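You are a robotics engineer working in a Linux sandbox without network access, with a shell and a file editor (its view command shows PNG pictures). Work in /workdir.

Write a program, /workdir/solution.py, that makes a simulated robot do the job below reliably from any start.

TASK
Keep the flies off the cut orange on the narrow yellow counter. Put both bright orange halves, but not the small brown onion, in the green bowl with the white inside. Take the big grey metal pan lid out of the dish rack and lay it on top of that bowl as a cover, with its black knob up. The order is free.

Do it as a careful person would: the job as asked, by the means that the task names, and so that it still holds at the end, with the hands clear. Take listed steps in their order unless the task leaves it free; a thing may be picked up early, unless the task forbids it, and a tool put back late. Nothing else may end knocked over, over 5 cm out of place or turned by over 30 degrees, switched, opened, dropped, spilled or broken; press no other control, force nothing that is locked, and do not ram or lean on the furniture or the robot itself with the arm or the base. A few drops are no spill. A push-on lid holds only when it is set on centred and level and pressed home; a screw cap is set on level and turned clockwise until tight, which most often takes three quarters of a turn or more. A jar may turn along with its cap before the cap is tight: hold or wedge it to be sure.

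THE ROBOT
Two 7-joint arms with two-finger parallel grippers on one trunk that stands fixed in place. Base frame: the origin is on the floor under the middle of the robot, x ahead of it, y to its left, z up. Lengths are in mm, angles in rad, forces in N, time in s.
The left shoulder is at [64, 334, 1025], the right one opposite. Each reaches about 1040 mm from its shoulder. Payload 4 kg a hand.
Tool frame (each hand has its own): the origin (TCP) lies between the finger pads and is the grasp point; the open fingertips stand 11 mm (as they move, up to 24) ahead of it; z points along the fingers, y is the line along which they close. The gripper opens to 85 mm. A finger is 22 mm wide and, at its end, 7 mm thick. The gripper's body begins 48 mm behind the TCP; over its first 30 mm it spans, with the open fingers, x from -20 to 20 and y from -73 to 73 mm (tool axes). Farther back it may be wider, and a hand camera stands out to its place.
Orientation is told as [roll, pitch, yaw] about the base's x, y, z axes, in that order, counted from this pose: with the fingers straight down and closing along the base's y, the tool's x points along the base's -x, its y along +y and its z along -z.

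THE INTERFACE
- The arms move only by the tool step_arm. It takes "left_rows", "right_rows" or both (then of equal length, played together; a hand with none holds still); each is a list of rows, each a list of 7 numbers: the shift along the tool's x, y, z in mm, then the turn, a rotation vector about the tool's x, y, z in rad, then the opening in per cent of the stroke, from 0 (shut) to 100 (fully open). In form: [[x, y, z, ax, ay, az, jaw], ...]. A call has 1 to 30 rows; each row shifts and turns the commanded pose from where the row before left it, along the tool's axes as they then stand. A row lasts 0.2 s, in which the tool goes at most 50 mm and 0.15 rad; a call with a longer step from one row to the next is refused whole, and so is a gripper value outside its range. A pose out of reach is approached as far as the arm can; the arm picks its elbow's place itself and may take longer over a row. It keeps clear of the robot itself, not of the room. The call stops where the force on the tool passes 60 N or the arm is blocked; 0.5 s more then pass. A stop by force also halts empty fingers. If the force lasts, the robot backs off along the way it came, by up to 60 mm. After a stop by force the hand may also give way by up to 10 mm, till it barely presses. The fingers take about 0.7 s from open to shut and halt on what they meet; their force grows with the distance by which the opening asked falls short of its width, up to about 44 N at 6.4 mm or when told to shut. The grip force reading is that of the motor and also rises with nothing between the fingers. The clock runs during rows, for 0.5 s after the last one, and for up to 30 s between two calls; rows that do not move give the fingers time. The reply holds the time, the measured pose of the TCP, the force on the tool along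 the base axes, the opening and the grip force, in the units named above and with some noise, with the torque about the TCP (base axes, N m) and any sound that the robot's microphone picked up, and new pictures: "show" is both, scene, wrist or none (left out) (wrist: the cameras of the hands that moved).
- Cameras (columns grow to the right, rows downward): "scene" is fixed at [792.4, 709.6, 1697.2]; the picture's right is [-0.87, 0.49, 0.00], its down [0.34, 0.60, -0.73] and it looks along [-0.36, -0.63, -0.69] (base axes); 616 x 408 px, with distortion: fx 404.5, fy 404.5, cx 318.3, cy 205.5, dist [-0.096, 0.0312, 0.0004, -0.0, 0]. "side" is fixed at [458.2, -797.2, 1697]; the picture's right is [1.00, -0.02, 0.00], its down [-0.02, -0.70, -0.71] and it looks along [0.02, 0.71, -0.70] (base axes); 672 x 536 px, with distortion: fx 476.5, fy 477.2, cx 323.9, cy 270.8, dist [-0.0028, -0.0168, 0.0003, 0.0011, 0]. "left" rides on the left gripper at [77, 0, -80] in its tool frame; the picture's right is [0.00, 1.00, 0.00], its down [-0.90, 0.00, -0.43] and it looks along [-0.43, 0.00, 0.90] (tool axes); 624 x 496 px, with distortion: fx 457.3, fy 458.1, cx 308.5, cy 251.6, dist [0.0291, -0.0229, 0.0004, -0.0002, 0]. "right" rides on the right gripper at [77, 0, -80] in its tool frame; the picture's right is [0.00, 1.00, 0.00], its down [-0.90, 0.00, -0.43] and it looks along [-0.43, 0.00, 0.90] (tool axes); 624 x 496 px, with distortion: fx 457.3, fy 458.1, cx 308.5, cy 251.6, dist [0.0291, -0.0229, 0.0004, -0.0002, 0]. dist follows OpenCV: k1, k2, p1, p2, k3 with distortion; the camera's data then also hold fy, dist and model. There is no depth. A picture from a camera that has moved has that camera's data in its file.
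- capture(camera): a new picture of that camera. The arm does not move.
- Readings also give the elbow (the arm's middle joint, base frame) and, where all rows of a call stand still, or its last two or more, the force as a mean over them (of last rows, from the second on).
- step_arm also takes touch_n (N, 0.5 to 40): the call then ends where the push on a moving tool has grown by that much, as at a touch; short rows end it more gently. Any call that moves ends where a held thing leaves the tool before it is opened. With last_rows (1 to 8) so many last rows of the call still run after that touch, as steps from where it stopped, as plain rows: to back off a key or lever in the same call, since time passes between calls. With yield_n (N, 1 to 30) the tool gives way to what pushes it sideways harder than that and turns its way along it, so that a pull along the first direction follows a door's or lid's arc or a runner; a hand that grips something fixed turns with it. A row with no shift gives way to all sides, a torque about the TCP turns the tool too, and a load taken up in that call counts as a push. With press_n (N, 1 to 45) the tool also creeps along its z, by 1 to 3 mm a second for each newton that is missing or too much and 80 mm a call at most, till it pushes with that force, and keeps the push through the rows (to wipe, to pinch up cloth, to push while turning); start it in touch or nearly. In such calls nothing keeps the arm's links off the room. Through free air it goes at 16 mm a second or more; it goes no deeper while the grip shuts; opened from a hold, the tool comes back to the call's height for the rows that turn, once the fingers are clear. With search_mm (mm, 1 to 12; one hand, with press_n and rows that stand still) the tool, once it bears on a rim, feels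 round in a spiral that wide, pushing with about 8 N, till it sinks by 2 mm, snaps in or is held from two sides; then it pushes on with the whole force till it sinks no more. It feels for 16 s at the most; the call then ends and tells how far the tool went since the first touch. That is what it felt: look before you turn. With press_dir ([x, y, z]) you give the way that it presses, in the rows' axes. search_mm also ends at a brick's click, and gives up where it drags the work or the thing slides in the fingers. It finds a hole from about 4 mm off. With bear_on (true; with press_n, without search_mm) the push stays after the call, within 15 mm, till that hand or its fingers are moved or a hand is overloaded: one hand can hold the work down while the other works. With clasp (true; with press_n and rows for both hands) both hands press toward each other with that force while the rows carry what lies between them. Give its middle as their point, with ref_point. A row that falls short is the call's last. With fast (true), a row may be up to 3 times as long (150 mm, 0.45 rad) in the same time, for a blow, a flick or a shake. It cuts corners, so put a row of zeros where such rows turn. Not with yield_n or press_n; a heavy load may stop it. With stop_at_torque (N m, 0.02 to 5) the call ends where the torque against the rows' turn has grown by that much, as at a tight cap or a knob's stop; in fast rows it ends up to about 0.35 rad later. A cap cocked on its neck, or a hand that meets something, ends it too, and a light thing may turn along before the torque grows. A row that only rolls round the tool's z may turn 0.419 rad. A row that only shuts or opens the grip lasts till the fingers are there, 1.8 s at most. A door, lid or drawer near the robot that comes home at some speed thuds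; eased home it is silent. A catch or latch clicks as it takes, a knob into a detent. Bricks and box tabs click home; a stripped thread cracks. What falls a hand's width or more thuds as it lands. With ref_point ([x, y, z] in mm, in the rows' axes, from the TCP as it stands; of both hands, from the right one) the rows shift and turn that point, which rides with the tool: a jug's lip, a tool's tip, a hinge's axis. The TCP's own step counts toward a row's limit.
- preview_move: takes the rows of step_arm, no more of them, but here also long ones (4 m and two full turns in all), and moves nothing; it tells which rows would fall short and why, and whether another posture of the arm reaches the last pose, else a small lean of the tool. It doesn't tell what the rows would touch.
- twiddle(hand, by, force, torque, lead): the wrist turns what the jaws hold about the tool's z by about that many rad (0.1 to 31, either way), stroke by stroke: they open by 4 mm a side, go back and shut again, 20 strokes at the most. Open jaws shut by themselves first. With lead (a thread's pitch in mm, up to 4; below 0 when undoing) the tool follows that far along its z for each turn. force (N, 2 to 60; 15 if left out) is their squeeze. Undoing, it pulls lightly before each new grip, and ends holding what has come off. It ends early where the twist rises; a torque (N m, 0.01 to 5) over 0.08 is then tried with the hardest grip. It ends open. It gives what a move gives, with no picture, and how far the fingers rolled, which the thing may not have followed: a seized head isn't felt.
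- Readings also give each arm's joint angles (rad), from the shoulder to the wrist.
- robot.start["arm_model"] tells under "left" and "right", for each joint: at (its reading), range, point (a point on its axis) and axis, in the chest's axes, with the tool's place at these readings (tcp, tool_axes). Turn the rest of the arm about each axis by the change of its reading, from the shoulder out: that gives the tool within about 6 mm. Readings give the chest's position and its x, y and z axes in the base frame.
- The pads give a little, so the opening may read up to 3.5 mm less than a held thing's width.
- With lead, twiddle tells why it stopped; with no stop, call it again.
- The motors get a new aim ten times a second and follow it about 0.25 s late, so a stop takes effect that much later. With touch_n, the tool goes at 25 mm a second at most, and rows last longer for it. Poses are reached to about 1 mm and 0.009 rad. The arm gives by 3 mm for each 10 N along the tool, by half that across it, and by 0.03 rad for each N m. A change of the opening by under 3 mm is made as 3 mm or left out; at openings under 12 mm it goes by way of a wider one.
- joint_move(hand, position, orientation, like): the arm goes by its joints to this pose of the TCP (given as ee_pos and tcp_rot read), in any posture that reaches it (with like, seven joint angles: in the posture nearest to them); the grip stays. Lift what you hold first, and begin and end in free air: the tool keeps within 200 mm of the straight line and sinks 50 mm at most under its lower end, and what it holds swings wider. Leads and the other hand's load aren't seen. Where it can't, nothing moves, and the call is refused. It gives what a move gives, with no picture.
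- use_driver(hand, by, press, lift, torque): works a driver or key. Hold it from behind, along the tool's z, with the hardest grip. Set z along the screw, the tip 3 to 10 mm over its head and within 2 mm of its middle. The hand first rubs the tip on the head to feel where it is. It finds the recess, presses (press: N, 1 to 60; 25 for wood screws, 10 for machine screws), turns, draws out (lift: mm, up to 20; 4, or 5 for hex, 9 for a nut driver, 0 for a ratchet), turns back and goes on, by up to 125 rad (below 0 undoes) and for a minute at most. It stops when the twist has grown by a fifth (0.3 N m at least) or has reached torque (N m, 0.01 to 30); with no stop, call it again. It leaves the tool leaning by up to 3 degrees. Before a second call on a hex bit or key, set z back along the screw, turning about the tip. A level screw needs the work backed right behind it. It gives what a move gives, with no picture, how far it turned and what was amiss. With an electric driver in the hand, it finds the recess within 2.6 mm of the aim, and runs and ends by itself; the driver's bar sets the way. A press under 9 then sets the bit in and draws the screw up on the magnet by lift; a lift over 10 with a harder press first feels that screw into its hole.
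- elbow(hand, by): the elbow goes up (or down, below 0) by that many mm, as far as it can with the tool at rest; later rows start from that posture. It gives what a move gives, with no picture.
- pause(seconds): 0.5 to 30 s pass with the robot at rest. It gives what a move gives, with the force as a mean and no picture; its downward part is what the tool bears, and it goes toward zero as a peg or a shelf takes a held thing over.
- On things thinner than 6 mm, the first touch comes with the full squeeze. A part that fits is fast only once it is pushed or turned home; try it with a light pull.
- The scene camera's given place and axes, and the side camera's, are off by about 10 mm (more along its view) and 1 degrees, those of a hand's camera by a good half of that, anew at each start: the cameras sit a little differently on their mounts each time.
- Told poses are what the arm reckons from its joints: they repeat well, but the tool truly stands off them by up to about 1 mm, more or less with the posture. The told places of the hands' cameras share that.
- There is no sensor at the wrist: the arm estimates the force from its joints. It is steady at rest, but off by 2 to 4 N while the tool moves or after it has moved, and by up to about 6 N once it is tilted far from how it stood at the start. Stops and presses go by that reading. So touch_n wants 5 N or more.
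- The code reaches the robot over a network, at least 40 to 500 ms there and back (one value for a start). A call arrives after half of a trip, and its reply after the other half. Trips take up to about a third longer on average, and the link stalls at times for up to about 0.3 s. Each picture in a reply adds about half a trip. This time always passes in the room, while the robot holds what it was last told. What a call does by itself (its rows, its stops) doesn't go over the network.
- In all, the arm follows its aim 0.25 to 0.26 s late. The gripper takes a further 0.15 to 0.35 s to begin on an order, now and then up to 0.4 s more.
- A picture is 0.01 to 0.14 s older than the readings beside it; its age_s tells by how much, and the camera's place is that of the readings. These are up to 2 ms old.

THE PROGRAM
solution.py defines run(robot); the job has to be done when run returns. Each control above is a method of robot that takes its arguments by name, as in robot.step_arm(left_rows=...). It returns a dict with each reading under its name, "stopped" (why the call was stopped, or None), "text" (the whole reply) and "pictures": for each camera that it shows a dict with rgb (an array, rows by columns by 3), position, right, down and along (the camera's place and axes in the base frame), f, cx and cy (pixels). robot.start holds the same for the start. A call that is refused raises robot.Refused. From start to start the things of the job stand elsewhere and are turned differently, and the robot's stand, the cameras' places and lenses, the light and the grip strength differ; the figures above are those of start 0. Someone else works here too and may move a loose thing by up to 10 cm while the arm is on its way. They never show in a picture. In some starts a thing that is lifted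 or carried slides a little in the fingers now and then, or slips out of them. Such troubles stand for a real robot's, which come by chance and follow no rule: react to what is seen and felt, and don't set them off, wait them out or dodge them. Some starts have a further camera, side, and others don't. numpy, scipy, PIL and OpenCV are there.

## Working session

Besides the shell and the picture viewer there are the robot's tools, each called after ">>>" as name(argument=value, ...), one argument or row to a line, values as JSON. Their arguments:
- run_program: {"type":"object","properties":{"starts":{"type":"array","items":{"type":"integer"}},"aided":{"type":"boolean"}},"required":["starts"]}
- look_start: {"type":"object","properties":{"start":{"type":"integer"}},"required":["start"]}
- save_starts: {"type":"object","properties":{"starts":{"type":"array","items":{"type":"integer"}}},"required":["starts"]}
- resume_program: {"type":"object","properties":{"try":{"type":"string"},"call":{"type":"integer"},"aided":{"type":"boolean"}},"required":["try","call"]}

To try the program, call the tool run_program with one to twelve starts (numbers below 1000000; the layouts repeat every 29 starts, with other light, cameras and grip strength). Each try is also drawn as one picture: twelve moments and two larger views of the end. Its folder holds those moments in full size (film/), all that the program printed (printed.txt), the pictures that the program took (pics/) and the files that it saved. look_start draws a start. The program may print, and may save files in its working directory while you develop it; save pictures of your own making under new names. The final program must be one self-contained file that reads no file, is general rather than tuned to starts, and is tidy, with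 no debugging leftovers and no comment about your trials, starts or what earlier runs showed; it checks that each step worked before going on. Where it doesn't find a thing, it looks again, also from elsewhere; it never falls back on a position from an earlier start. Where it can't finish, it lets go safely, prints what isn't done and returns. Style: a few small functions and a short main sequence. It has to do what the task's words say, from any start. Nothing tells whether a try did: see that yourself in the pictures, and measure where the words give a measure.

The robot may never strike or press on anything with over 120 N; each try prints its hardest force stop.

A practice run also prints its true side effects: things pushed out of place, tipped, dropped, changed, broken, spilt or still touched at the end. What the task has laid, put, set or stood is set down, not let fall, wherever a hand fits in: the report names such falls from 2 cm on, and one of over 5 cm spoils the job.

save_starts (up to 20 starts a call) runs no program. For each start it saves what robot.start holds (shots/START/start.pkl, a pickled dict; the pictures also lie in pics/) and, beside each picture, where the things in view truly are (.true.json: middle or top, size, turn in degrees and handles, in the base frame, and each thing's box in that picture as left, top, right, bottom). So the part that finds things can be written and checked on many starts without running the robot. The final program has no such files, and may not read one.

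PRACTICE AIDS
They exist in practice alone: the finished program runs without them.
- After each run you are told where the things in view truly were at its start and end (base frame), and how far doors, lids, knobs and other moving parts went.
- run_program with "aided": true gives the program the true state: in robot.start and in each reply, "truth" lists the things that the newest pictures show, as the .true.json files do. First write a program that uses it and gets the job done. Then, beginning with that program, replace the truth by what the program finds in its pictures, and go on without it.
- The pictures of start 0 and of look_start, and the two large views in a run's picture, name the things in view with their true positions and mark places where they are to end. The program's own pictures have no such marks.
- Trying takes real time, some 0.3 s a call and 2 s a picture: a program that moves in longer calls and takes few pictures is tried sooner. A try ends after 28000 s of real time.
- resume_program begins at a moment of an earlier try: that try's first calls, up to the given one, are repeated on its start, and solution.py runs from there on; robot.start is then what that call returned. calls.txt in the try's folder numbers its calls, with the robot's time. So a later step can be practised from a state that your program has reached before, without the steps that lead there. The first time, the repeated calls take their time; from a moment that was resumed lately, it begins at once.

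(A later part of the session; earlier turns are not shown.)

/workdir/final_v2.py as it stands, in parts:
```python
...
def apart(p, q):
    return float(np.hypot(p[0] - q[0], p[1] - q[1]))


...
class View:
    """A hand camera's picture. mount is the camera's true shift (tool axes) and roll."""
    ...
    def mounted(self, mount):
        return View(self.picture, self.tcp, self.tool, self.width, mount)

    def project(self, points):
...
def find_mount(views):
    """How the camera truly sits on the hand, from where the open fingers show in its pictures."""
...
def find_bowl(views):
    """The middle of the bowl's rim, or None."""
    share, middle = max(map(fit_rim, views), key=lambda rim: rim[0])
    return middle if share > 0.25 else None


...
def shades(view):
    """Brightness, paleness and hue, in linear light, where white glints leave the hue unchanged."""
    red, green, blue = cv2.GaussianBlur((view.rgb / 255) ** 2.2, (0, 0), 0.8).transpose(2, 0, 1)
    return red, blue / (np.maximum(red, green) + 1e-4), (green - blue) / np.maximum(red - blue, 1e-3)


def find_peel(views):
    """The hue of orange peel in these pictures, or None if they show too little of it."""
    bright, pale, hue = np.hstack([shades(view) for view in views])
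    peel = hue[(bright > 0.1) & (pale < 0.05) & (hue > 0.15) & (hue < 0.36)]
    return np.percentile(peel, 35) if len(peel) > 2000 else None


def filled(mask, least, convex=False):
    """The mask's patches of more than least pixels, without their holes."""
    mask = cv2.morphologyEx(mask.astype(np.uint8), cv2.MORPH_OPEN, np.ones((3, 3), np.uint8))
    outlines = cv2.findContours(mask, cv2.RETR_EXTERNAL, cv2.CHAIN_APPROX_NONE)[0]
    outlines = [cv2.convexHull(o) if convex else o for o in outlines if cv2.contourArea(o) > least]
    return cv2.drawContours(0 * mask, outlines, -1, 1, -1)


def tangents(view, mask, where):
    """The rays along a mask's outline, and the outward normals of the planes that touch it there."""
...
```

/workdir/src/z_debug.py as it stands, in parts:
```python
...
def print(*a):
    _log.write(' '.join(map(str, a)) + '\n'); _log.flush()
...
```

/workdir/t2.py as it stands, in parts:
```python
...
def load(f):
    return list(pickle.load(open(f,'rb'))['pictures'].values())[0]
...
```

>>> run_program(
  starts=[48211,73190,15877,90432,61058,27345,84766,39529,56913,120487,333104,777621],
)

```text
start 48211: the program ran to its end; ended at 302 s after 166 calls; force stops 0; side effects: none; picture: runs/031_start48211/film.png
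truly, at the start (base frame, mm): orange half middle [598.0, -375.0, 914.0], turned 112.0 degrees; enamel bowl middle [593.0, -183.0, 925.0], turned -85.0 degrees; orange half middle [644.0, -516.0, 914.0], turned 86.0 degrees; pan lid middle [655.0, 365.0, 1030.0], turned 180.0 degrees; left hutch door middle [776.0, -403.0, 1199.0], slid to 0.0 (shut 0.0, open 500.0); salad bowl middle [755.0, 145.0, 1002.0], turned 0.0 degrees
truly, at the end (base frame, mm): orange half middle [621.0, -202.0, 923.0], turned -99.0 degrees; enamel bowl middle [593.0, -183.0, 925.0], turned -85.0 degrees; orange half middle [566.0, -166.0, 935.0], turned -63.0 degrees; pan lid middle [593.0, -183.0, 978.0], turned 161.0 degrees; left hutch door middle [776.0, -403.0, 1199.0], slid to 0.0 (shut 0.0, open 500.0)
truly, parts that move: left hutch door slides from 0 (shut) to 500 (open) mm: 0 at the start, 0 to 0 on the way, 0 at the end; counter drawer slides from 0 (shut) to 312 (open) mm: 45 at the start, 45 to 45 on the way, 45 at the end
Trying again: the half is no longer where it was seen
Done: both halves are in the bowl, under the lid.

start 73190: the program ran to its end; ended at 324 s after 186 calls; force stops 0; side effects: none; picture: runs/031_start73190/film.png
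truly, at the start (base frame, mm): orange half middle [568.0, -350.0, 914.0], turned -175.0 degrees; enamel bowl middle [535.0, -214.0, 925.0], turned -179.0 degrees; orange half middle [503.0, -550.0, 914.0], turned -136.0 degrees; pan lid middle [605.0, 365.0, 1030.0], turned 180.0 degrees; dish soap bottle middle [735.0, -12.0, 1026.0], turned 0.0 degrees; salad bowl middle [705.0, 145.0, 1002.0], turned 0.0 degrees; mixing bowl middle [705.0, 145.0, 962.0], turned 0.0 degrees; left hutch door middle [726.0, -403.0, 1199.0], slid to 0.0 (shut 0.0, open 500.0)
truly, at the end (base frame, mm): orange half middle [561.0, -233.0, 924.0], turned 171.0 degrees; enamel bowl middle [535.0, -214.0, 925.0], turned -178.0 degrees; orange half middle [511.0, -192.0, 935.0], turned 98.0 degrees; pan lid middle [534.0, -211.0, 979.0], turned 155.0 degrees; left hutch door middle [726.0, -403.0, 1199.0], slid to 0.0 (shut 0.0, open 500.0); salad bowl middle [705.0, 145.0, 1002.0], turned 0.0 degrees; mixing bowl middle [705.0, 145.0, 962.0], turned 0.0 degrees
truly, parts that move: left hutch door slides from 0 (shut) to 500 (open) mm: 0 at the start, 0 to 0 on the way, 0 at the end; counter drawer slides from 0 (shut) to 312 (open) mm: 45 at the start, 45 to 45 on the way, 45 at the end; right hutch door slides from 0 (shut) to 500 (open) mm: 0 at the start, 0 to 0 on the way, 0 at the end
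Trying again: the half is no longer where it was seen
Trying again: stopped in row 10 (right hand): the held thing left the tool; the commanded pose is now the measured one
Done: both halves are in the bowl, under the lid.

start 15877: the program ran to its end; ended at 291 s after 165 calls; force stops 0; side effects: none; picture: runs/031_start15877/film.png
truly, at the start (base frame, mm): orange half middle [595.0, -438.0, 914.0], turned 1.0 degrees; enamel bowl middle [622.0, -91.0, 925.0], turned 74.0 degrees; orange half middle [691.0, -384.0, 914.0], turned 82.0 degrees; pan lid middle [655.0, 415.0, 1030.0], turned 180.0 degrees; onion middle [613.0, -609.0, 921.0], turned 0.0 degrees
truly, at the end (base frame, mm): orange half middle [643.0, -67.0, 935.0], turned 4.0 degrees; enamel bowl middle [622.0, -91.0, 925.0], turned 74.0 degrees; orange half middle [600.0, -116.0, 923.0], turned -85.0 degrees; pan lid middle [616.0, -92.0, 978.0], turned 167.0 degrees; left hutch door middle [776.0, -353.0, 1199.0], slid to 0.0 (shut 0.0, open 500.0); salad bowl middle [755.0, 195.0, 1002.0], turned 0.0 degrees; onion middle [613.0, -609.0, 921.0], turned 0.0 degrees
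truly, parts that move: left hutch door slides from 0 (shut) to 500 (open) mm: 0 at the start, 0 to 0 on the way, 0 at the end; right hutch door slides from 0 (shut) to 500 (open) mm: 0 at the start, 0 to 0 on the way, 0 at the end; counter drawer slides from 0 (shut) to 312 (open) mm: 45 at the start, 45 to 45 on the way, 45 at the end
Trying again: the half is no longer where it was seen
Done: both halves are in the bowl, under the lid.

start 90432: the program ran to its end; ended at 371 s after 186 calls; force stops 0; side effects: none; picture: runs/031_start90432/film.png
truly, at the start (base frame, mm): orange half middle [498.0, -281.0, 915.0], turned 110.0 degrees; enamel bowl middle [564.0, -101.0, 925.0], turned -118.0 degrees; orange half middle [559.0, -414.0, 914.0], turned -168.0 degrees; pan lid middle [605.0, 465.0, 1030.0], turned 180.0 degrees; dish soap bottle middle [735.0, 88.0, 1026.0], turned 0.0 degrees; salad bowl middle [705.0, 245.0, 1002.0], turned 0.0 degrees; left hutch door middle [726.0, -303.0, 1199.0], slid to 0.0 (shut 0.0, open 500.0)
truly, at the end (base frame, mm): orange half middle [595.0, -112.0, 923.0], turned -120.0 degrees; enamel bowl middle [564.0, -101.0, 925.0], turned -118.0 degrees; orange half middle [534.0, -90.0, 936.0], turned 71.0 degrees; pan lid middle [566.0, -100.0, 978.0], turned 165.0 degrees; left hutch door middle [726.0, -303.0, 1199.0], slid to 0.0 (shut 0.0, open 500.0); salad bowl middle [705.0, 245.0, 1002.0], turned 0.0 degrees; mixing bowl middle [705.0, 245.0, 962.0], turned 0.0 degrees; onion middle [632.0, -530.0, 921.0], turned 0.0 degrees
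truly, parts that move: left hutch door slides from 0 (shut) to 500 (open) mm: 0 at the start, 0 to 0 on the way, 0 at the end; right hutch door slides from 0 (shut) to 500 (open) mm: 0 at the start, 0 to 0 on the way, 0 at the end; counter drawer slides from 0 (shut) to 312 (open) mm: 45 at the start, 45 to 45 on the way, 45 at the end
Trying again: stopped in row 5 (right hand): the held thing left the tool; the commanded pose is now the measured one
Trying again: the half is no longer where it was seen
Done: both halves are in the bowl, under the lid.

start 61058: the program ran to its end; ended at 343 s after 167 calls; force stops 0; side effects: none; picture: runs/031_start61058/film.png
truly, at the start (base frame, mm): orange half middle [598.0, -375.0, 914.0], turned 112.0 degrees; enamel bowl middle [593.0, -183.0, 925.0], turned -85.0 degrees; orange half middle [644.0, -516.0, 914.0], turned 86.0 degrees; pan lid middle [655.0, 365.0, 1030.0], turned 180.0 degrees; salad bowl middle [755.0, 145.0, 1002.0], turned 0.0 degrees; dish soap bottle middle [785.0, -12.0, 1026.0], turned 0.0 degrees; mixing bowl middle [755.0, 145.0, 962.0], turned 0.0 degrees
truly, at the end (base frame, mm): orange half middle [610.0, -212.0, 923.0], turned -29.0 degrees; enamel bowl middle [593.0, -183.0, 925.0], turned -85.0 degrees; orange half middle [577.0, -155.0, 935.0], turned -92.0 degrees; pan lid middle [590.0, -185.0, 979.0], turned 160.0 degrees; left hutch door middle [776.0, -403.0, 1199.0], slid to 0.0 (shut 0.0, open 500.0)
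truly, parts that move: left hutch door slides from 0 (shut) to 500 (open) mm: 0 at the start, 0 to 0 on the way, 0 at the end; counter drawer slides from 0 (shut) to 312 (open) mm: 45 at the start, 45 to 45 on the way, 45 at the end
Trying again: the fingers closed on nothing
Done: both halves are in the bowl, under the lid.

start 27345: the program ran to its end; ended at 296 s after 183 calls; force stops 0; side effects: none; picture: runs/031_start27345/film.png
truly, at the start (base frame, mm): orange half middle [506.0, -283.0, 914.0], turned 70.0 degrees; enamel bowl middle [558.0, -112.0, 925.0], turned 16.0 degrees; orange half middle [610.0, -414.0, 914.0], turned -161.0 degrees; pan lid middle [605.0, 415.0, 1030.0], turned 180.0 degrees; left hutch door middle [726.0, -353.0, 1199.0], slid to 0.0 (shut 0.0, open 500.0); salad bowl middle [705.0, 195.0, 1002.0], turned 0.0 degrees; dish soap bottle middle [735.0, 38.0, 1026.0], turned 0.0 degrees; mixing bowl middle [705.0, 195.0, 962.0], turned 0.0 degrees; onion middle [563.0, -550.0, 921.0], turned 0.0 degrees
truly, at the end (base frame, mm): orange half middle [541.0, -140.0, 924.0], turned -39.0 degrees; enamel bowl middle [558.0, -112.0, 925.0], turned 15.0 degrees; orange half middle [572.0, -84.0, 936.0], turned 155.0 degrees; pan lid middle [555.0, -115.0, 979.0], turned 164.0 degrees; left hutch door middle [726.0, -353.0, 1199.0], slid to 0.0 (shut 0.0, open 500.0); onion middle [563.0, -550.0, 921.0], turned 0.0 degrees; salad bowl middle [705.0, 195.0, 1002.0], turned 0.0 degrees; mixing bowl middle [705.0, 195.0, 962.0], turned 0.0 degrees
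truly, parts that move: left hutch door slides from 0 (shut) to 500 (open) mm: 0 at the start, 0 to 0 on the way, 0 at the end; counter drawer slides from 0 (shut) to 312 (open) mm: 45 at the start, 45 to 45 on the way, 45 at the end; right hutch door slides from 0 (shut) to 500 (open) mm: 0 at the start, 0 to 0 on the way, 0 at the end
Trying again: stopped in row 4 (right hand): the held thing left the tool; the commanded pose is now the measured one
Done: both halves are in the bowl, under the lid.

start 84766: the program ran to its end; ended at 446 s after 234 calls; force stops 0; side effects: none; picture: runs/031_start84766/film.png
truly, at the start (base frame, mm): orange half middle [550.0, -474.0, 914.0], turned 14.0 degrees; enamel bowl middle [587.0, -325.0, 925.0], turned 92.0 degrees; orange half middle [693.0, -550.0, 914.0], turned 78.0 degrees; pan lid middle [655.0, 465.0, 1030.0], turned 180.0 degrees; dish soap bottle middle [785.0, 88.0, 1026.0], turned 0.0 degrees; left hutch door middle [776.0, -303.0, 1199.0], slid to 0.0 (shut 0.0, open 500.0); salad bowl middle [755.0, 245.0, 1002.0], turned 0.0 degrees
truly, at the end (base frame, mm): orange half middle [602.0, -352.0, 924.0], turned 37.0 degrees; enamel bowl middle [586.0, -323.0, 925.0], turned 92.0 degrees; orange half middle [571.0, -295.0, 934.0], turned 22.0 degrees; pan lid middle [589.0, -324.0, 979.0], turned 149.0 degrees; left hutch door middle [776.0, -303.0, 1199.0], slid to 0.0 (shut 0.0, open 500.0); salad bowl middle [755.0, 245.0, 1002.0], turned 0.0 degrees; mixing bowl middle [755.0, 245.0, 962.0], turned 0.0 degrees
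truly, parts that move: left hutch door slides from 0 (shut) to 500 (open) mm: 0 at the start, 0 to 0 on the way, 0 at the end; right hutch door slides from 0 (shut) to 500 (open) mm: 0 at the start, 0 to 0 on the way, 0 at the end; counter drawer slides from 0 (shut) to 312 (open) mm: 45 at the start, 45 to 45 on the way, 45 at the end
Trying again: stopped in row 9 (right hand): the held thing left the tool; the commanded pose is now the measured one
Trying again: the half is no longer where it was seen
Trying again: the bowl is no longer where it was seen
Done: both halves are in the bowl, under the lid.

start 39529: the program ran to its end; ended at 318 s after 152 calls; force stops 0; side effects: none; picture: runs/031_start39529/film.png
truly, at the start (base frame, mm): orange half middle [617.0, -333.0, 914.0], turned 151.0 degrees; enamel bowl middle [587.0, -74.0, 925.0], turned 131.0 degrees; orange half middle [628.0, -521.0, 914.0], turned -42.0 degrees; pan lid middle [605.0, 465.0, 1030.0], turned 180.0 degrees; dish soap bottle middle [735.0, 88.0, 1026.0], turned 0.0 degrees; salad bowl middle [705.0, 245.0, 1002.0], turned 0.0 degrees; onion middle [563.0, -636.0, 921.0], turned 0.0 degrees; mixing bowl middle [705.0, 245.0, 962.0], turned 0.0 degrees
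truly, at the end (base frame, mm): orange half middle [608.0, -99.0, 923.0], turned -100.0 degrees; enamel bowl middle [587.0, -74.0, 925.0], turned 131.0 degrees; orange half middle [566.0, -49.0, 935.0], turned -69.0 degrees; pan lid middle [585.0, -77.0, 978.0], turned 173.0 degrees; left hutch door middle [726.0, -303.0, 1199.0], slid to 0.0 (shut 0.0, open 500.0); salad bowl middle [705.0, 245.0, 1002.0], turned 0.0 degrees; mixing bowl middle [705.0, 245.0, 962.0], turned 0.0 degrees; onion middle [563.0, -636.0, 921.0], turned 0.0 degrees
truly, parts that move: left hutch door slides from 0 (shut) to 500 (open) mm: 0 at the start, 0 to 0 on the way, 0 at the end; right hutch door slides from 0 (shut) to 500 (open) mm: 0 at the start, 0 to 0 on the way, 0 at the end; counter drawer slides from 0 (shut) to 312 (open) mm: 45 at the start, 45 to 45 on the way, 45 at the end
Done: both halves are in the bowl, under the lid.

start 56913: the program ran to its end; ended at 255 s after 149 calls; force stops 0; side effects: none; picture: runs/031_start56913/film.png
truly, at the start (base frame, mm): orange half middle [592.0, -362.0, 914.0], turned 44.0 degrees; enamel bowl middle [630.0, -105.0, 925.0], turned 85.0 degrees; orange half middle [691.0, -450.0, 914.0], turned 178.0 degrees; pan lid middle [655.0, 415.0, 1030.0], turned 180.0 degrees
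truly, at the end (base frame, mm): orange half middle [626.0, -136.0, 923.0], turned -23.0 degrees; enamel bowl middle [631.0, -104.0, 925.0], turned 86.0 degrees; orange half middle [640.0, -74.0, 936.0], turned 173.0 degrees; pan lid middle [633.0, -108.0, 978.0], turned 168.0 degrees; left hutch door middle [776.0, -353.0, 1199.0], slid to 0.0 (shut 0.0, open 500.0); onion middle [613.0, -510.0, 921.0], turned 0.0 degrees; salad bowl middle [755.0, 195.0, 1002.0], turned 0.0 degrees
truly, parts that move: left hutch door slides from 0 (shut) to 500 (open) mm: 0 at the start, 0 to 0 on the way, 0 at the end; right hutch door slides from 0 (shut) to 500 (open) mm: 0 at the start, 0 to 0 on the way, 0 at the end; counter drawer slides from 0 (shut) to 312 (open) mm: 45 at the start, 45 to 45 on the way, 45 at the end
Done: both halves are in the bowl, under the lid.

start 120487: the program ran to its end; ended at 324 s after 166 calls; force stops 0; side effects: none; picture: runs/031_start120487/film.png
truly, at the start (base frame, mm): orange half middle [526.0, -392.0, 914.0], turned 126.0 degrees; enamel bowl middle [563.0, -45.0, 925.0], turned -156.0 degrees; orange half middle [510.0, -551.0, 914.0], turned -70.0 degrees; pan lid middle [605.0, 465.0, 1030.0], turned 180.0 degrees; left hutch door middle [726.0, -303.0, 1199.0], slid to 0.0 (shut 0.0, open 500.0); dish soap bottle middle [735.0, 88.0, 1026.0], turned 0.0 degrees
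truly, at the end (base frame, mm): orange half middle [569.0, -77.0, 924.0], turned -87.0 degrees; enamel bowl middle [563.0, -44.0, 925.0], turned -156.0 degrees; orange half middle [557.0, -13.0, 935.0], turned -119.0 degrees; pan lid middle [566.0, -48.0, 979.0], turned 171.0 degrees; left hutch door middle [726.0, -303.0, 1199.0], slid to 0.0 (shut 0.0, open 500.0); salad bowl middle [705.0, 245.0, 1002.0], turned 0.0 degrees; mixing bowl middle [705.0, 245.0, 962.0], turned 0.0 degrees
truly, parts that move: left hutch door slides from 0 (shut) to 500 (open) mm: 0 at the start, 0 to 0 on the way, 0 at the end; right hutch door slides from 0 (shut) to 500 (open) mm: 0 at the start, 0 to 0 on the way, 0 at the end; counter drawer slides from 0 (shut) to 312 (open) mm: 45 at the start, 45 to 45 on the way, 45 at the end
Trying again: the half is no longer where it was seen
Done: both halves are in the bowl, under the lid.

start 333104: the program ran to its end; ended at 278 s after 147 calls; force stops 0; side effects: none; picture: runs/031_start333104/film.png
truly, at the start (base frame, mm): orange half middle [498.0, -281.0, 915.0], turned 110.0 degrees; enamel bowl middle [564.0, -101.0, 925.0], turned -118.0 degrees; orange half middle [559.0, -414.0, 914.0], turned -168.0 degrees; pan lid middle [605.0, 465.0, 1030.0], turned 180.0 degrees; dish soap bottle middle [735.0, 88.0, 1026.0], turned 0.0 degrees; left hutch door middle [726.0, -303.0, 1199.0], slid to 0.0 (shut 0.0, open 500.0); salad bowl middle [705.0, 245.0, 1002.0], turned 0.0 degrees; mixing bowl middle [705.0, 245.0, 962.0], turned 0.0 degrees
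truly, at the end (base frame, mm): orange half middle [544.0, -127.0, 924.0], turned -120.0 degrees; enamel bowl middle [564.0, -101.0, 925.0], turned -119.0 degrees; orange half middle [585.0, -77.0, 936.0], turned 148.0 degrees; pan lid middle [565.0, -100.0, 979.0], turned 164.0 degrees; left hutch door middle [726.0, -303.0, 1199.0], slid to 0.0 (shut 0.0, open 500.0); salad bowl middle [705.0, 245.0, 1002.0], turned 0.0 degrees; mixing bowl middle [705.0, 245.0, 962.0], turned 0.0 degrees; onion middle [632.0, -530.0, 921.0], turned 0.0 degrees
truly, parts that move: left hutch door slides from 0 (shut) to 500 (open) mm: 0 at the start, 0 to 0 on the way, 0 at the end; right hutch door slides from 0 (shut) to 500 (open) mm: 0 at the start, 0 to 0 on the way, 0 at the end; counter drawer slides from 0 (shut) to 312 (open) mm: 45 at the start, 45 to 45 on the way, 45 at the end
Done: both halves are in the bowl, under the lid.

start 777621: the program ran to its end; ended at 317 s after 170 calls; force stops 0; side effects: none; picture: runs/031_start777621/film.png
truly, at the start (base frame, mm): orange half middle [592.0, -362.0, 914.0], turned 44.0 degrees; enamel bowl middle [630.0, -105.0, 925.0], turned 85.0 degrees; orange half middle [691.0, -450.0, 914.0], turned 178.0 degrees; pan lid middle [655.0, 415.0, 1030.0], turned 180.0 degrees
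truly, at the end (base frame, mm): orange half middle [613.0, -135.0, 924.0], turned -62.0 degrees; enamel bowl middle [630.0, -105.0, 925.0], turned 85.0 degrees; orange half middle [646.0, -78.0, 932.0], turned -125.0 degrees; pan lid middle [626.0, -106.0, 980.0], turned 167.0 degrees; left hutch door middle [776.0, -353.0, 1199.0], slid to 0.0 (shut 0.0, open 500.0); onion middle [613.0, -510.0, 921.0], turned 0.0 degrees; salad bowl middle [755.0, 195.0, 1002.0], turned 0.0 degrees
truly, parts that move: left hutch door slides from 0 (shut) to 500 (open) mm: 0 at the start, 0 to 0 on the way, 0 at the end; right hutch door slides from 0 (shut) to 500 (open) mm: 0 at the start, 0 to 0 on the way, 0 at the end; counter drawer slides from 0 (shut) to 312 (open) mm: 45 at the start, 45 to 45 on the way, 45 at the end
Trying again: stopped in row 14 (right hand): the held thing left the tool; the commanded pose is now the measured one
Done: both halves are in the bowl, under the lid.
```

View /workdir/runs/031_start84766/film.png

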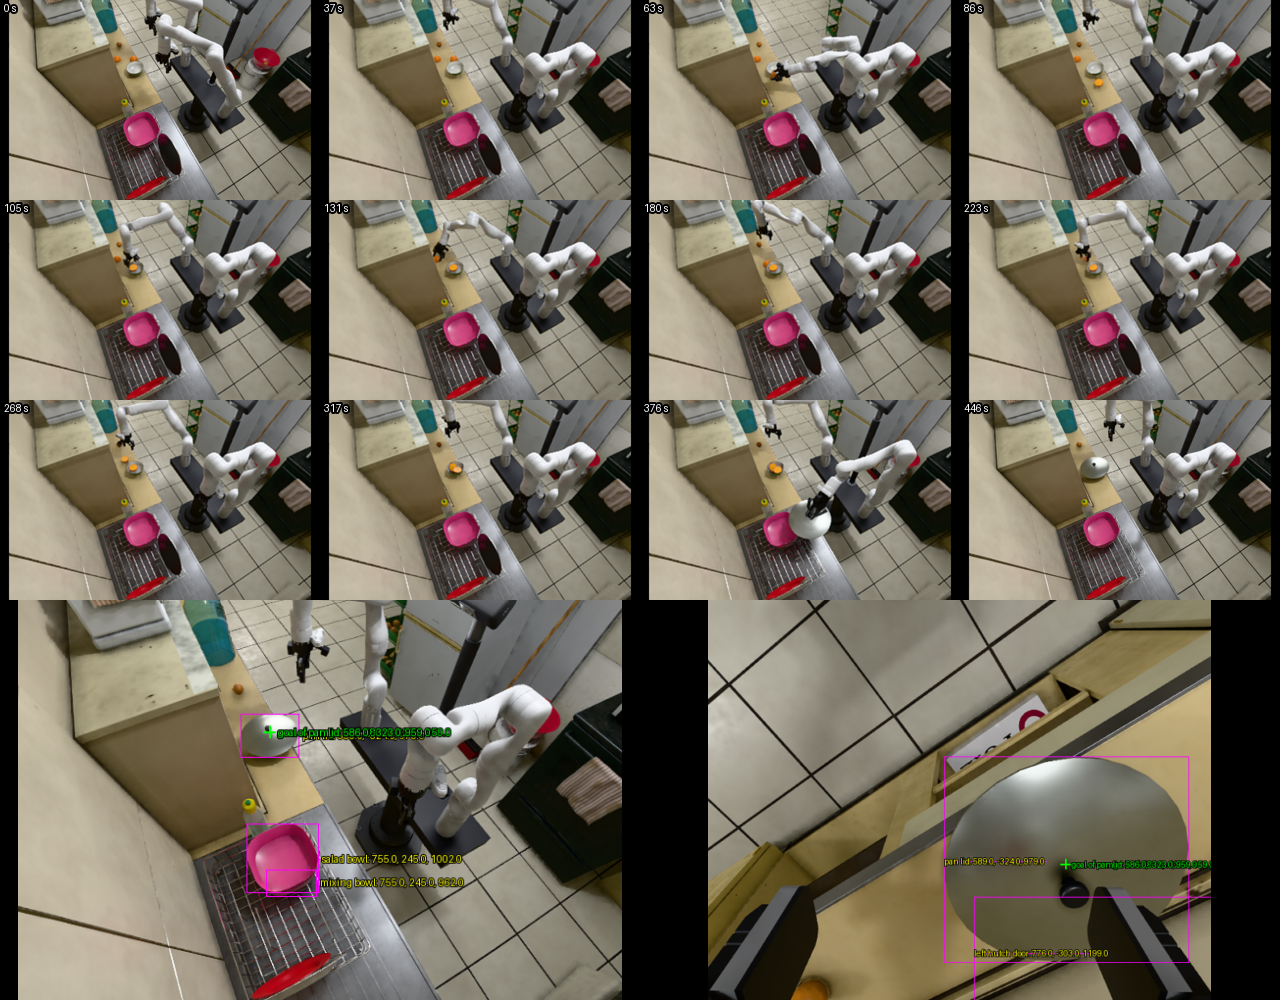

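View /workdir/runs/031_start777621/film.png

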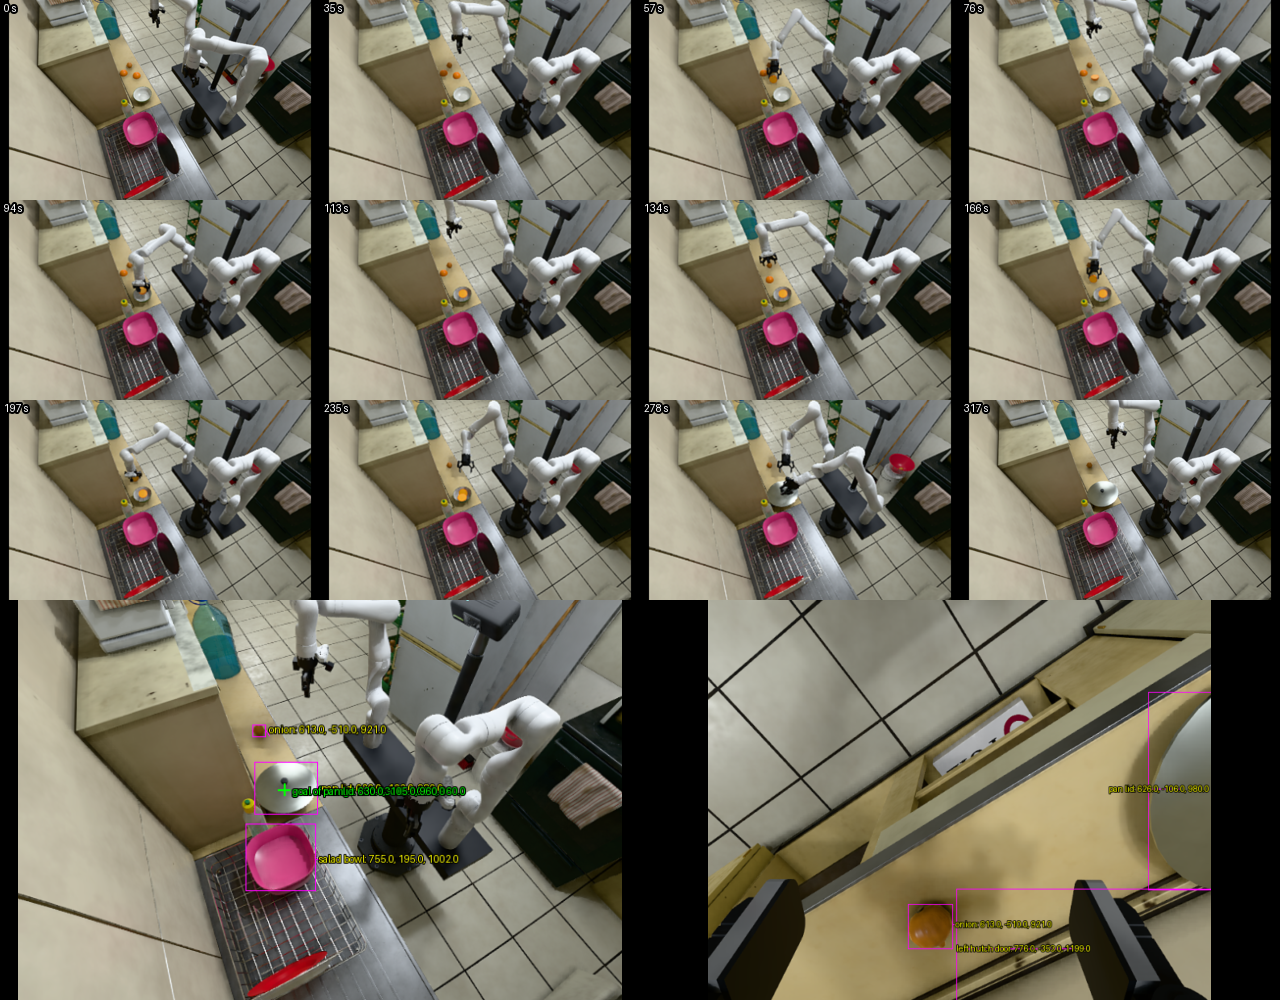

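```bash
cd /workdir && ls runs/031_start84766/pics | tr '\n' ' '; echo; grep -n capture runs/031_start84766/calls.txt | cut -d: -f2 | tr '\n' ';'
```

```text
000_left.json 000_left.png 000_right.json 000_right.png 000_scene.json 000_scene.png 000_side.json 000_side.png 007_right.json 007_right.png 010_right.json 010_right.png 014_right.json 014_right.png 019_right.json 019_right.png 036_right.json 036_right.png 039_right.json 039_right.png 042_right.json 042_right.png 047_right.json 047_right.png 054_right.json 054_right.png 063_right.json 063_right.png 067_right.json 067_right.png 070_right.json 070_right.png 075_right.json 075_right.png 090_right.json 090_right.png 093_right.json 093_right.png 096_right.json 096_right.png 101_right.json 101_right.png 110_right.json 110_right.png 113_right.json 113_right.png 116_right.json 116_right.png 121_right.json 121_right.png 135_right.json 135_right.png 138_right.json 138_right.png 141_right.json 141_right.png 144_right.json 144_right.png 157_right.json 157_right.png 160_right.json 160_right.png 163_right.json 163_right.png 168_right.json 168_right.png 173_right.json 173_right.png 182_right.json 182_right.png 185_right.json 185_right.png 188_right.json 188_right.png 196_left.json 196_left.png 199_left.json 199_left.png 202_left.json 202_left.png 205_left.json 205_left.png 208_left.json 208_left.png 220_right.json 220_right.png 222_right.json 222_right.png 225_right.json 225_right.png 232_right.json 232_right.png 235_right.json 235_right.png 238_right.json 238_right.png 244_right.json 244_right.png 246_right.json 246_right.png 249_right.json 249_right.png 254_left.json 254_left.png 257_left.json 257_left.png 258_right.json 258_right.png 
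5 32.3 s capture;8 35.0 s capture;11 36.9 s capture;15 48.8 s capture;28 81.1 s capture;31 83.0 s capture;34 85.1 s capture;38 89.9 s capture;43 98.7 s capture;51 109.5 s capture;54 112.2 s capture;57 114.1 s capture;61 127.4 s capture;73 157.8 s capture;76 160.4 s capture;79 162.3 s capture;83 174.4 s capture;90 194.6 s capture;93 197.2 s capture;96 199.1 s capture;100 211.2 s capture;112 238.6 s capture;115 241.2 s capture;118 243.1 s capture;121 250.8 s capture;132 272.4 s capture;135 275.0 s capture;138 276.9 s capture;142 282.8 s capture;147 291.4 s capture;155 303.9 s capture;158 306.5 s capture;161 308.4 s capture;168 323.7 s capture;171 324.8 s capture;174 326.1 s capture;177 329.6 s capture;180 330.7 s capture;190 355.3 s capture;192 357.0 s capture;195 361.7 s capture;201 379.7 s capture;204 381.5 s capture;207 383.8 s capture;212 401.6 s capture;214 403.3 s capture;217 408.0 s capture;222 414.1 s capture;225 415.2 s capture;226 415.5 s capture;
```

```bash
cd /workdir && python3 - <<'E'
from PIL import Image
d='runs/031_start84766/pics/'
ims=[Image.open(d+n+'_right.png').convert('RGB').resize((468,372)) for n in ('220','222','225','244','249','258')]
o=Image.new('RGB',(468*3,372*2+200))
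for i,m in enumerate(ims): o.paste(m,(468*(i%3),372*(i//3)))
a=Image.open('runs/031_start84766/film.png').crop((250,720,480,750)).resize((690,90),Image.LANCZOS)
b=Image.open('runs/031_start777621/film.png').crop((270,775,500,805)).resize((690,90),Image.LANCZOS)
c=Image.open('runs/029_start3062/film.png').crop((280,755,510,785)).resize((690,90),Image.LANCZOS)
e=Image.open('runs/029_start3182/film.png').crop((270,782,500,812)).resize((690,90),Image.LANCZOS)
o.paste(a,(0,750));o.paste(b,(700,750));o.paste(c,(0,845));o.paste(e,(700,845))
o.save('wall_84766.png')
E
```

```text
(no output)
```

View /workdir/wall_84766.png

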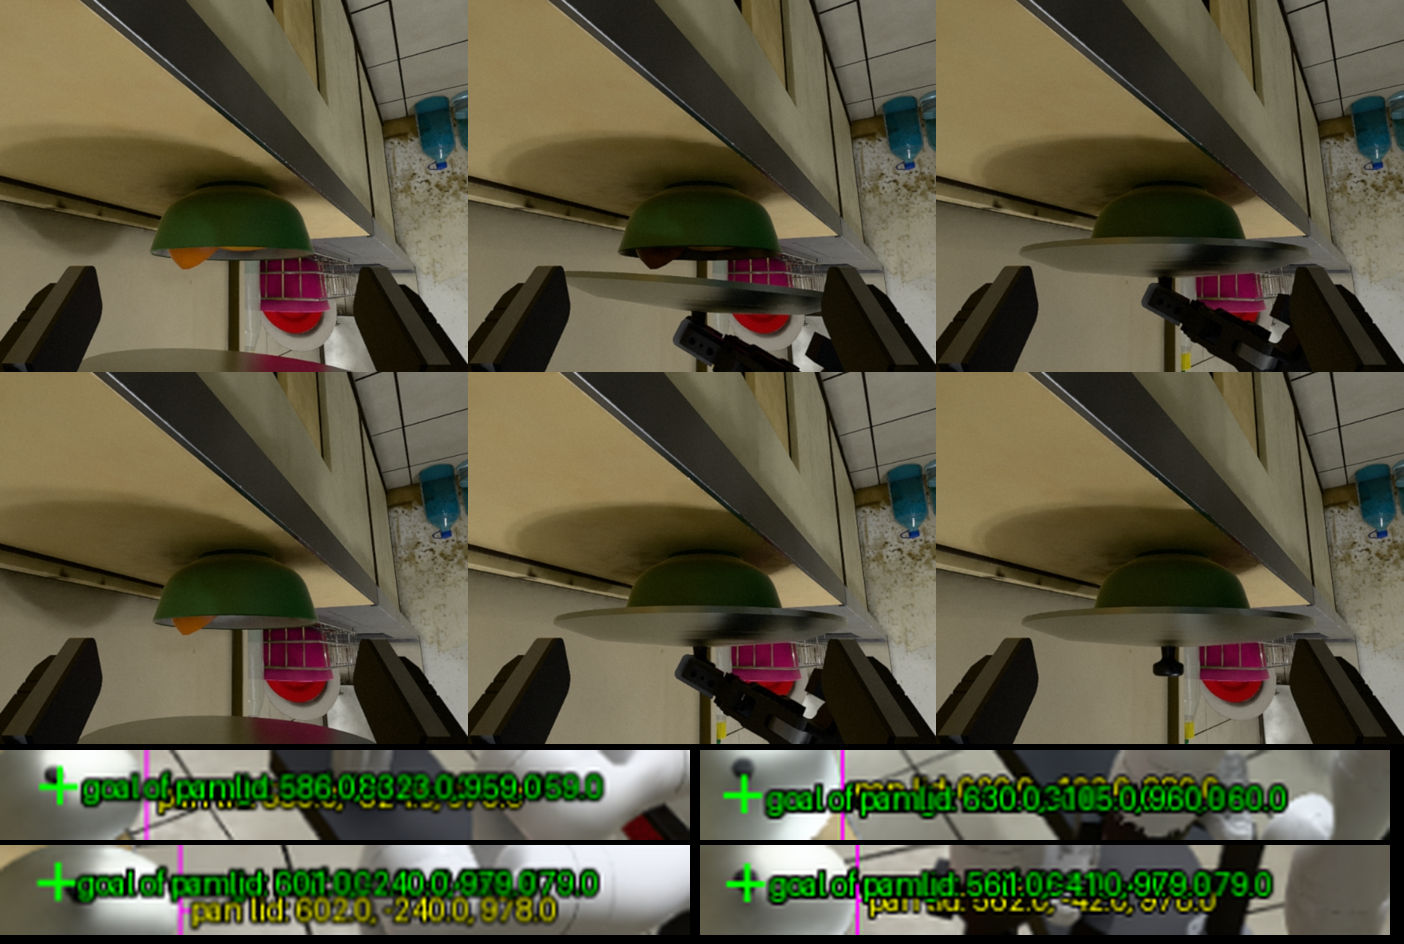

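```bash
cd /workdir && cat runs/031_start84766/pics/225_right.json | tr -d ' \n'; echo; cat > wallset.py <<'E'
import glob,json,pickle,sys,os
import numpy as np
from PIL import Image
from multiprocessing import Pool
import final_v2 as S
def pic(p):
    j=json.load(open(p[:-4]+'.json')); j['rgb']=np.array(Image.open(p).convert('RGB')); return j
def one(d):
    P=sorted(glob.glob(d+'/pics/*_right.png'))
    j0=pic(P[0])
    A=lambda j: np.column_stack([j[n] for n in('right','down','along')])
    camR=np.array([[0,-0.9,-0.43],[1,0,0],[0,-0.43,0.9]]); camR/=np.linalg.norm(camR,axis=0)
    def view(p,mount=np.zeros(4)):
        j=pic(p); tool=A(j)@camR.T; tcp=np.array(j['position'])-tool@[77,0,-80]
        return S.View(j,tcp,tool,85.2,mount)
    V=[view(p) for p in P[1:4]]
    mount=S.find_mount(V); peel=S.find_peel([v.mounted(mount) for v in V])
    lefts=[p for p in sorted(glob.glob(d+'/pics/*_left.png'))[1:]]
    if not lefts: return []
    n0=int(os.path.basename(lefts[0])[:3])
    before=[p for p in P if int(os.path.basename(p)[:3])<n0][-3:]
    bowl=S.find_bowl([view(p,mount) for p in before])
    out=[]
    for p in P:
        if int(os.path.basename(p)[:3])>n0:
            v=view(p,mount)
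            if v.tcp[2]<1010: out.append(dict(name=p,tcp=v.tcp,tool=v.tool,mount=mount,peel=peel,bowl=bowl))
    return out
if __name__=='__main__':
    D=sum([sorted(glob.glob(f'runs/{a}_*')) for a in sys.argv[1:]],[])
    with Pool(4) as pool: R=sum(pool.map(one,D),[])
    pickle.dump(R,open('wallset.pkl','wb')); print(len(R))
E
time python3 wallset.py 026 027 028 029 030 031
cat > walltest.py <<'E'
import pickle,numpy as np,cv2
import final_v2 as S
from wallset import pic
R=pickle.load(open('wallset.pkl','rb')); res=[]
for r in R:
    view=S.View(pic(r['name']),r['tcp'],r['tool'],85.2,r['mount'])
    bright,pale,hue=S.shades(view)
    mask=S.filled((hue>3.4*r['peel'])&(pale<0.36)&(bright>0.002),600)
    n=S.tangents(view,mask,view.free)[1]; n=n[(n[:,2]<-0.2)&(n[:,2]>-0.8)]
    mid=r['bowl']+np.mgrid[-130:131:2,-130:131:2,0:1].reshape(3,-1).T
    votes=np.exp(-(((mid+3*S.UP-view.origin)@n.T+S.BOWL_R-2)/3)**2).sum(1)
    res.append((votes.max(),S.apart(mid[votes.argmax()],r['bowl']),r['name'][5:],r['peel']))
print('lowest votes');[print('  %.0f off %.1f %s %.3f'%x) for x in sorted(res)[:12]]
print('largest off');[print('  %.0f off %.1f %s %.3f'%x) for x in sorted(res,key=lambda x:-x[1])[:12]]
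print(np.percentile([x[0] for x in res],[5,25,50,75]),np.percentile([x[1] for x in res],[50,75,95]))
E
python3 walltest.py
```

```text
{"position":[427.7,-606.6,984.5],"right":[-0.8687,0.4954,-0.0008],"down":[0.1275,0.2254,0.9659],"along":[0.4787,0.8389,-0.2589],"f":457.3,"cx":308.5,"cy":251.6,"fy":458.1,"dist":[0.0291,-0.0229,0.0004,-0.0002,0],"model":"radial","age_s":0.088}
195
real	0m14.086s
user	0m25.590s
sys	0m1.744s
Traceback (most recent call last):
  File "/workdir/walltest.py", line 10, in <module>
    mid=r['bowl']+np.mgrid[-130:131:2,-130:131:2,0:1].reshape(3,-1).T
        ~~~~~~~~~^~~~~~~~~~~~~~~~~~~~~~~~~~~~~~~~~~~~~~~~~~~~~~~~~~~~
TypeError: unsupported operand type(s) for +: 'NoneType' and 'int'
```

```bash
cd /workdir && sed -i 's/<n0\]\[-3:\]/<n0][-3:]\n    if S.find_bowl([view(p,mount) for p in before]) is None: print("none",d,before); before=[p for p in P if int(os.path.basename(p)[:3])<n0][-7:]/' wallset.py && python3 wallset.py 026 027 028 029 030 031 && python3 walltest.py
```

```text
none runs/029_start3152 ['runs/029_start3152/pics/134_right.png', 'runs/029_start3152/pics/137_right.png', 'runs/029_start3152/pics/140_right.png']
195
lowest votes
  30 off 6.0 031_start84766/pics/225_right.png 0.253
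  43 off 2.8 026_start101/pics/174_right.png 0.245
  45 off 2.8 026_start101/pics/184_right.png 0.245
  47 off 2.8 029_start3182/pics/229_right.png 0.248
  48 off 4.5 029_start3182/pics/219_right.png 0.248
  48 off 0.0 029_start2964/pics/211_right.png 0.228
  49 off 6.3 026_start741/pics/308_right.png 0.255
  51 off 4.5 030_start3182/pics/207_right.png 0.249
  52 off 4.0 026_start741/pics/317_right.png 0.255
  52 off 2.8 028_start1503/pics/197_right.png 0.258
  53 off 8.2 027_start741/pics/338_right.png 0.256
  54 off 0.0 029_start3246/pics/212_right.png 0.255
largest off
  60 off 10.2 029_start3152/pics/187_right.png 0.258
  67 off 10.0 026_start1077/pics/164_right.png 0.258
  55 off 10.0 026_start1077/pics/174_right.png 0.258
  61 off 8.9 027_start741/pics/329_right.png 0.256
  79 off 8.9 029_start3152/pics/173_right.png 0.258
  76 off 8.9 029_start3152/pics/175_right.png 0.258
  75 off 8.9 031_start56913/pics/157_right.png 0.256
  87 off 8.5 026_start1077/pics/160_right.png 0.258
  84 off 8.5 026_start1077/pics/162_right.png 0.258
  93 off 8.5 029_start3092/pics/175_right.png 0.266
  98 off 8.5 029_start3092/pics/177_right.png 0.266
  67 off 8.5 029_start3092/pics/179_right.png 0.266
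[52.53545706 65.65421763 75.84369543 87.18496562] [4.         4.47213595 8.48528137]
```

```bash
cd /workdir && cat > wallvis.py <<'E'
import pickle,numpy as np,cv2
from PIL import Image
import final_v2 as S
from wallset import pic
R={r['name'][5:]:r for r in pickle.load(open('wallset.pkl','rb'))}
rows=[]
for n in ('031_start84766/pics/225_right.png','026_start101/pics/174_right.png','029_start3182/pics/229_right.png'):
    r=R[n]; view=S.View(pic(r['name']),r['tcp'],r['tool'],85.2,r['mount'])
    bright,pale,hue=S.shades(view)
    c=view.project(r['bowl']-25*S.UP).astype(int); sl=np.s_[c[1]-65:c[1]+55,c[0]-130:c[0]+130]
    rgb=np.clip(view.rgb*2.2,0,255).astype(np.uint8)
    a=rgb.copy(); m=S.filled((hue>3.4*r['peel'])&(pale<0.36)&(bright>0.002),600)
    cv2.drawContours(a,cv2.findContours(m,cv2.RETR_LIST,cv2.CHAIN_APPROX_NONE)[0],-1,(255,0,255),1)
    b=np.dstack([hue>3.4*r['peel'],pale<0.36,bright>0.002]).astype(np.uint8)*255
    h=cv2.applyColorMap(np.clip((hue/r['peel']-2)/3*255,0,255).astype(np.uint8),cv2.COLORMAP_JET)[...,::-1]
    rows.append(np.hstack([x[sl] for x in (a,b,h)]))
Image.fromarray(cv2.resize(np.vstack(rows),None,fx=1.7,fy=1.7,interpolation=cv2.INTER_NEAREST)).save('wallvis.png')
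E
python3 wallvis.py
```

```text
(no output)
```

View /workdir/wallvis.png

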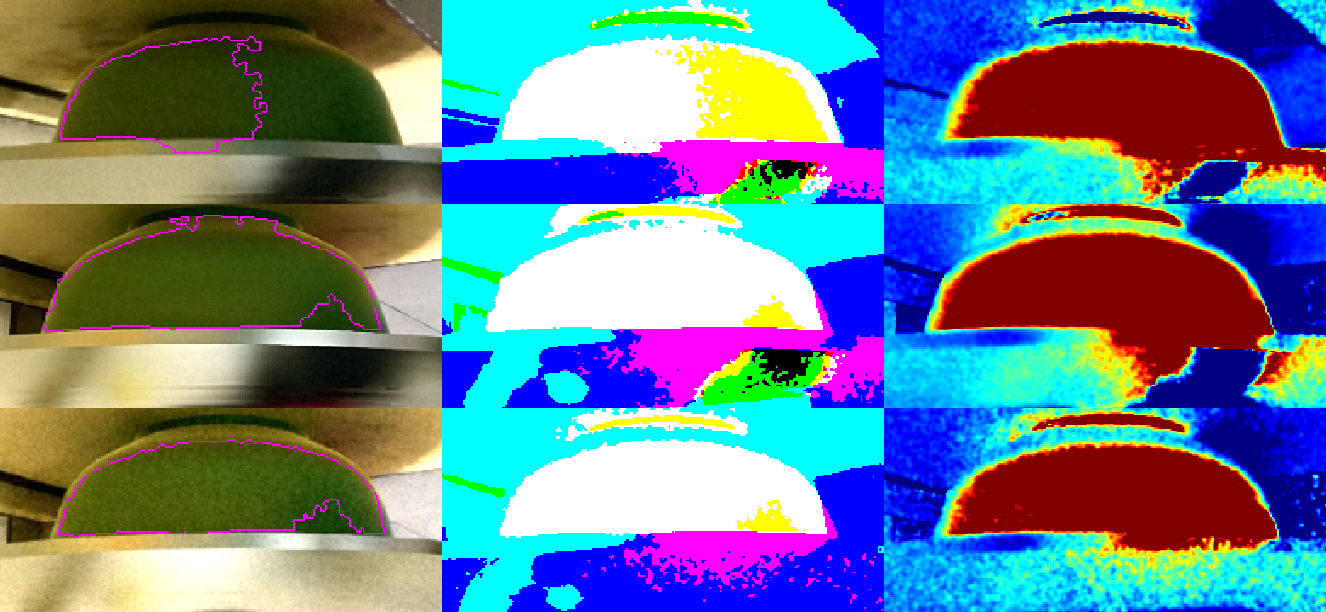

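```bash
cd /workdir && cat > walltest2.py <<'E'
import pickle,numpy as np,cv2
from multiprocessing import Pool
import final_v2 as S
from wallset import pic
R=pickle.load(open('wallset.pkl','rb'))
FL=(0.002,0.001,0.0005,0.0002,0)
def one(r):
    out=[]
    for gain in (1,0.75,0.55):
        p=pic(r['name']); rng=np.random.default_rng(0)
        if gain<1: p['rgb']=np.clip(p['rgb']*gain+rng.normal(0,1.5,p['rgb'].shape),0,255).round()
        view=S.View(p,r['tcp'],r['tool'],85.2,r['mount'])
        bright,pale,hue=S.shades(view)
        for fl in FL:
            mask=S.filled((hue>3.4*r['peel'])&(pale<0.36)&(bright>fl),600)
            n=S.tangents(view,mask,view.free)[1]; n=n[(n[:,2]<-0.2)&(n[:,2]>-0.8)]
            mid=r['bowl']+np.mgrid[-130:131:2,-130:131:2,0:1].reshape(3,-1).T
            votes=np.exp(-(((mid+3*S.UP-view.origin)@n.T+S.BOWL_R-2)/3)**2).sum(1)
            out.append((votes.max(),S.apart(mid[votes.argmax()],r['bowl'])))
    return out
if __name__=='__main__':
    with Pool(4) as pool: A=np.array(pool.map(one,R)).reshape(len(R),3,len(FL),2)
    for g,gain in enumerate((1,0.75,0.55)):
        for k,fl in enumerate(FL):
            v,o=A[:,g,k].T
            print(gain,fl,'votes min/5%%/med %.0f %.0f %.0f'%(v.min(),np.percentile(v,5),np.median(v)),'off max/95%% %.1f %.1f'%(o.max(),np.percentile(o,95)),'alarms@35',((v<=35)|(o>20)).sum(),'@25',((v<=25)|(o>20)).sum())
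E
time python3 walltest2.py
```

```text
1 0.002 votes min/5%/med 30 53 76 off max/95% 10.2 8.5 alarms@35 1 @25 0
1 0.001 votes min/5%/med 43 54 76 off max/95% 10.2 8.5 alarms@35 0 @25 0
1 0.0005 votes min/5%/med 46 55 77 off max/95% 10.2 8.5 alarms@35 0 @25 0
1 0.0002 votes min/5%/med 49 59 79 off max/95% 10.2 8.5 alarms@35 0 @25 0
1 0 votes min/5%/med 49 59 79 off max/95% 10.2 8.5 alarms@35 0 @25 0
0.75 0.002 votes min/5%/med 25 48 75 off max/95% 145.7 10.2 alarms@35 6 @25 3
0.75 0.001 votes min/5%/med 34 56 77 off max/95% 52.3 8.5 alarms@35 1 @25 1
0.75 0.0005 votes min/5%/med 47 56 78 off max/95% 12.6 8.5 alarms@35 0 @25 0
0.75 0.0002 votes min/5%/med 47 56 79 off max/95% 12.6 8.5 alarms@35 0 @25 0
0.75 0 votes min/5%/med 49 59 80 off max/95% 12.6 8.5 alarms@35 0 @25 0
0.55 0.002 votes min/5%/med 0 27 53 off max/95% 183.8 84.7 alarms@35 43 @25 24
0.55 0.001 votes min/5%/med 30 45 75 off max/95% 148.6 10.8 alarms@35 6 @25 4
0.55 0.0005 votes min/5%/med 45 57 76 off max/95% 11.7 8.6 alarms@35 0 @25 0
0.55 0.0002 votes min/5%/med 45 57 77 off max/95% 11.7 8.6 alarms@35 0 @25 0
0.55 0 votes min/5%/med 45 57 77 off max/95% 11.7 8.6 alarms@35 0 @25 0
real	0m56.111s
user	1m49.500s
sys	0m1.506s
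```

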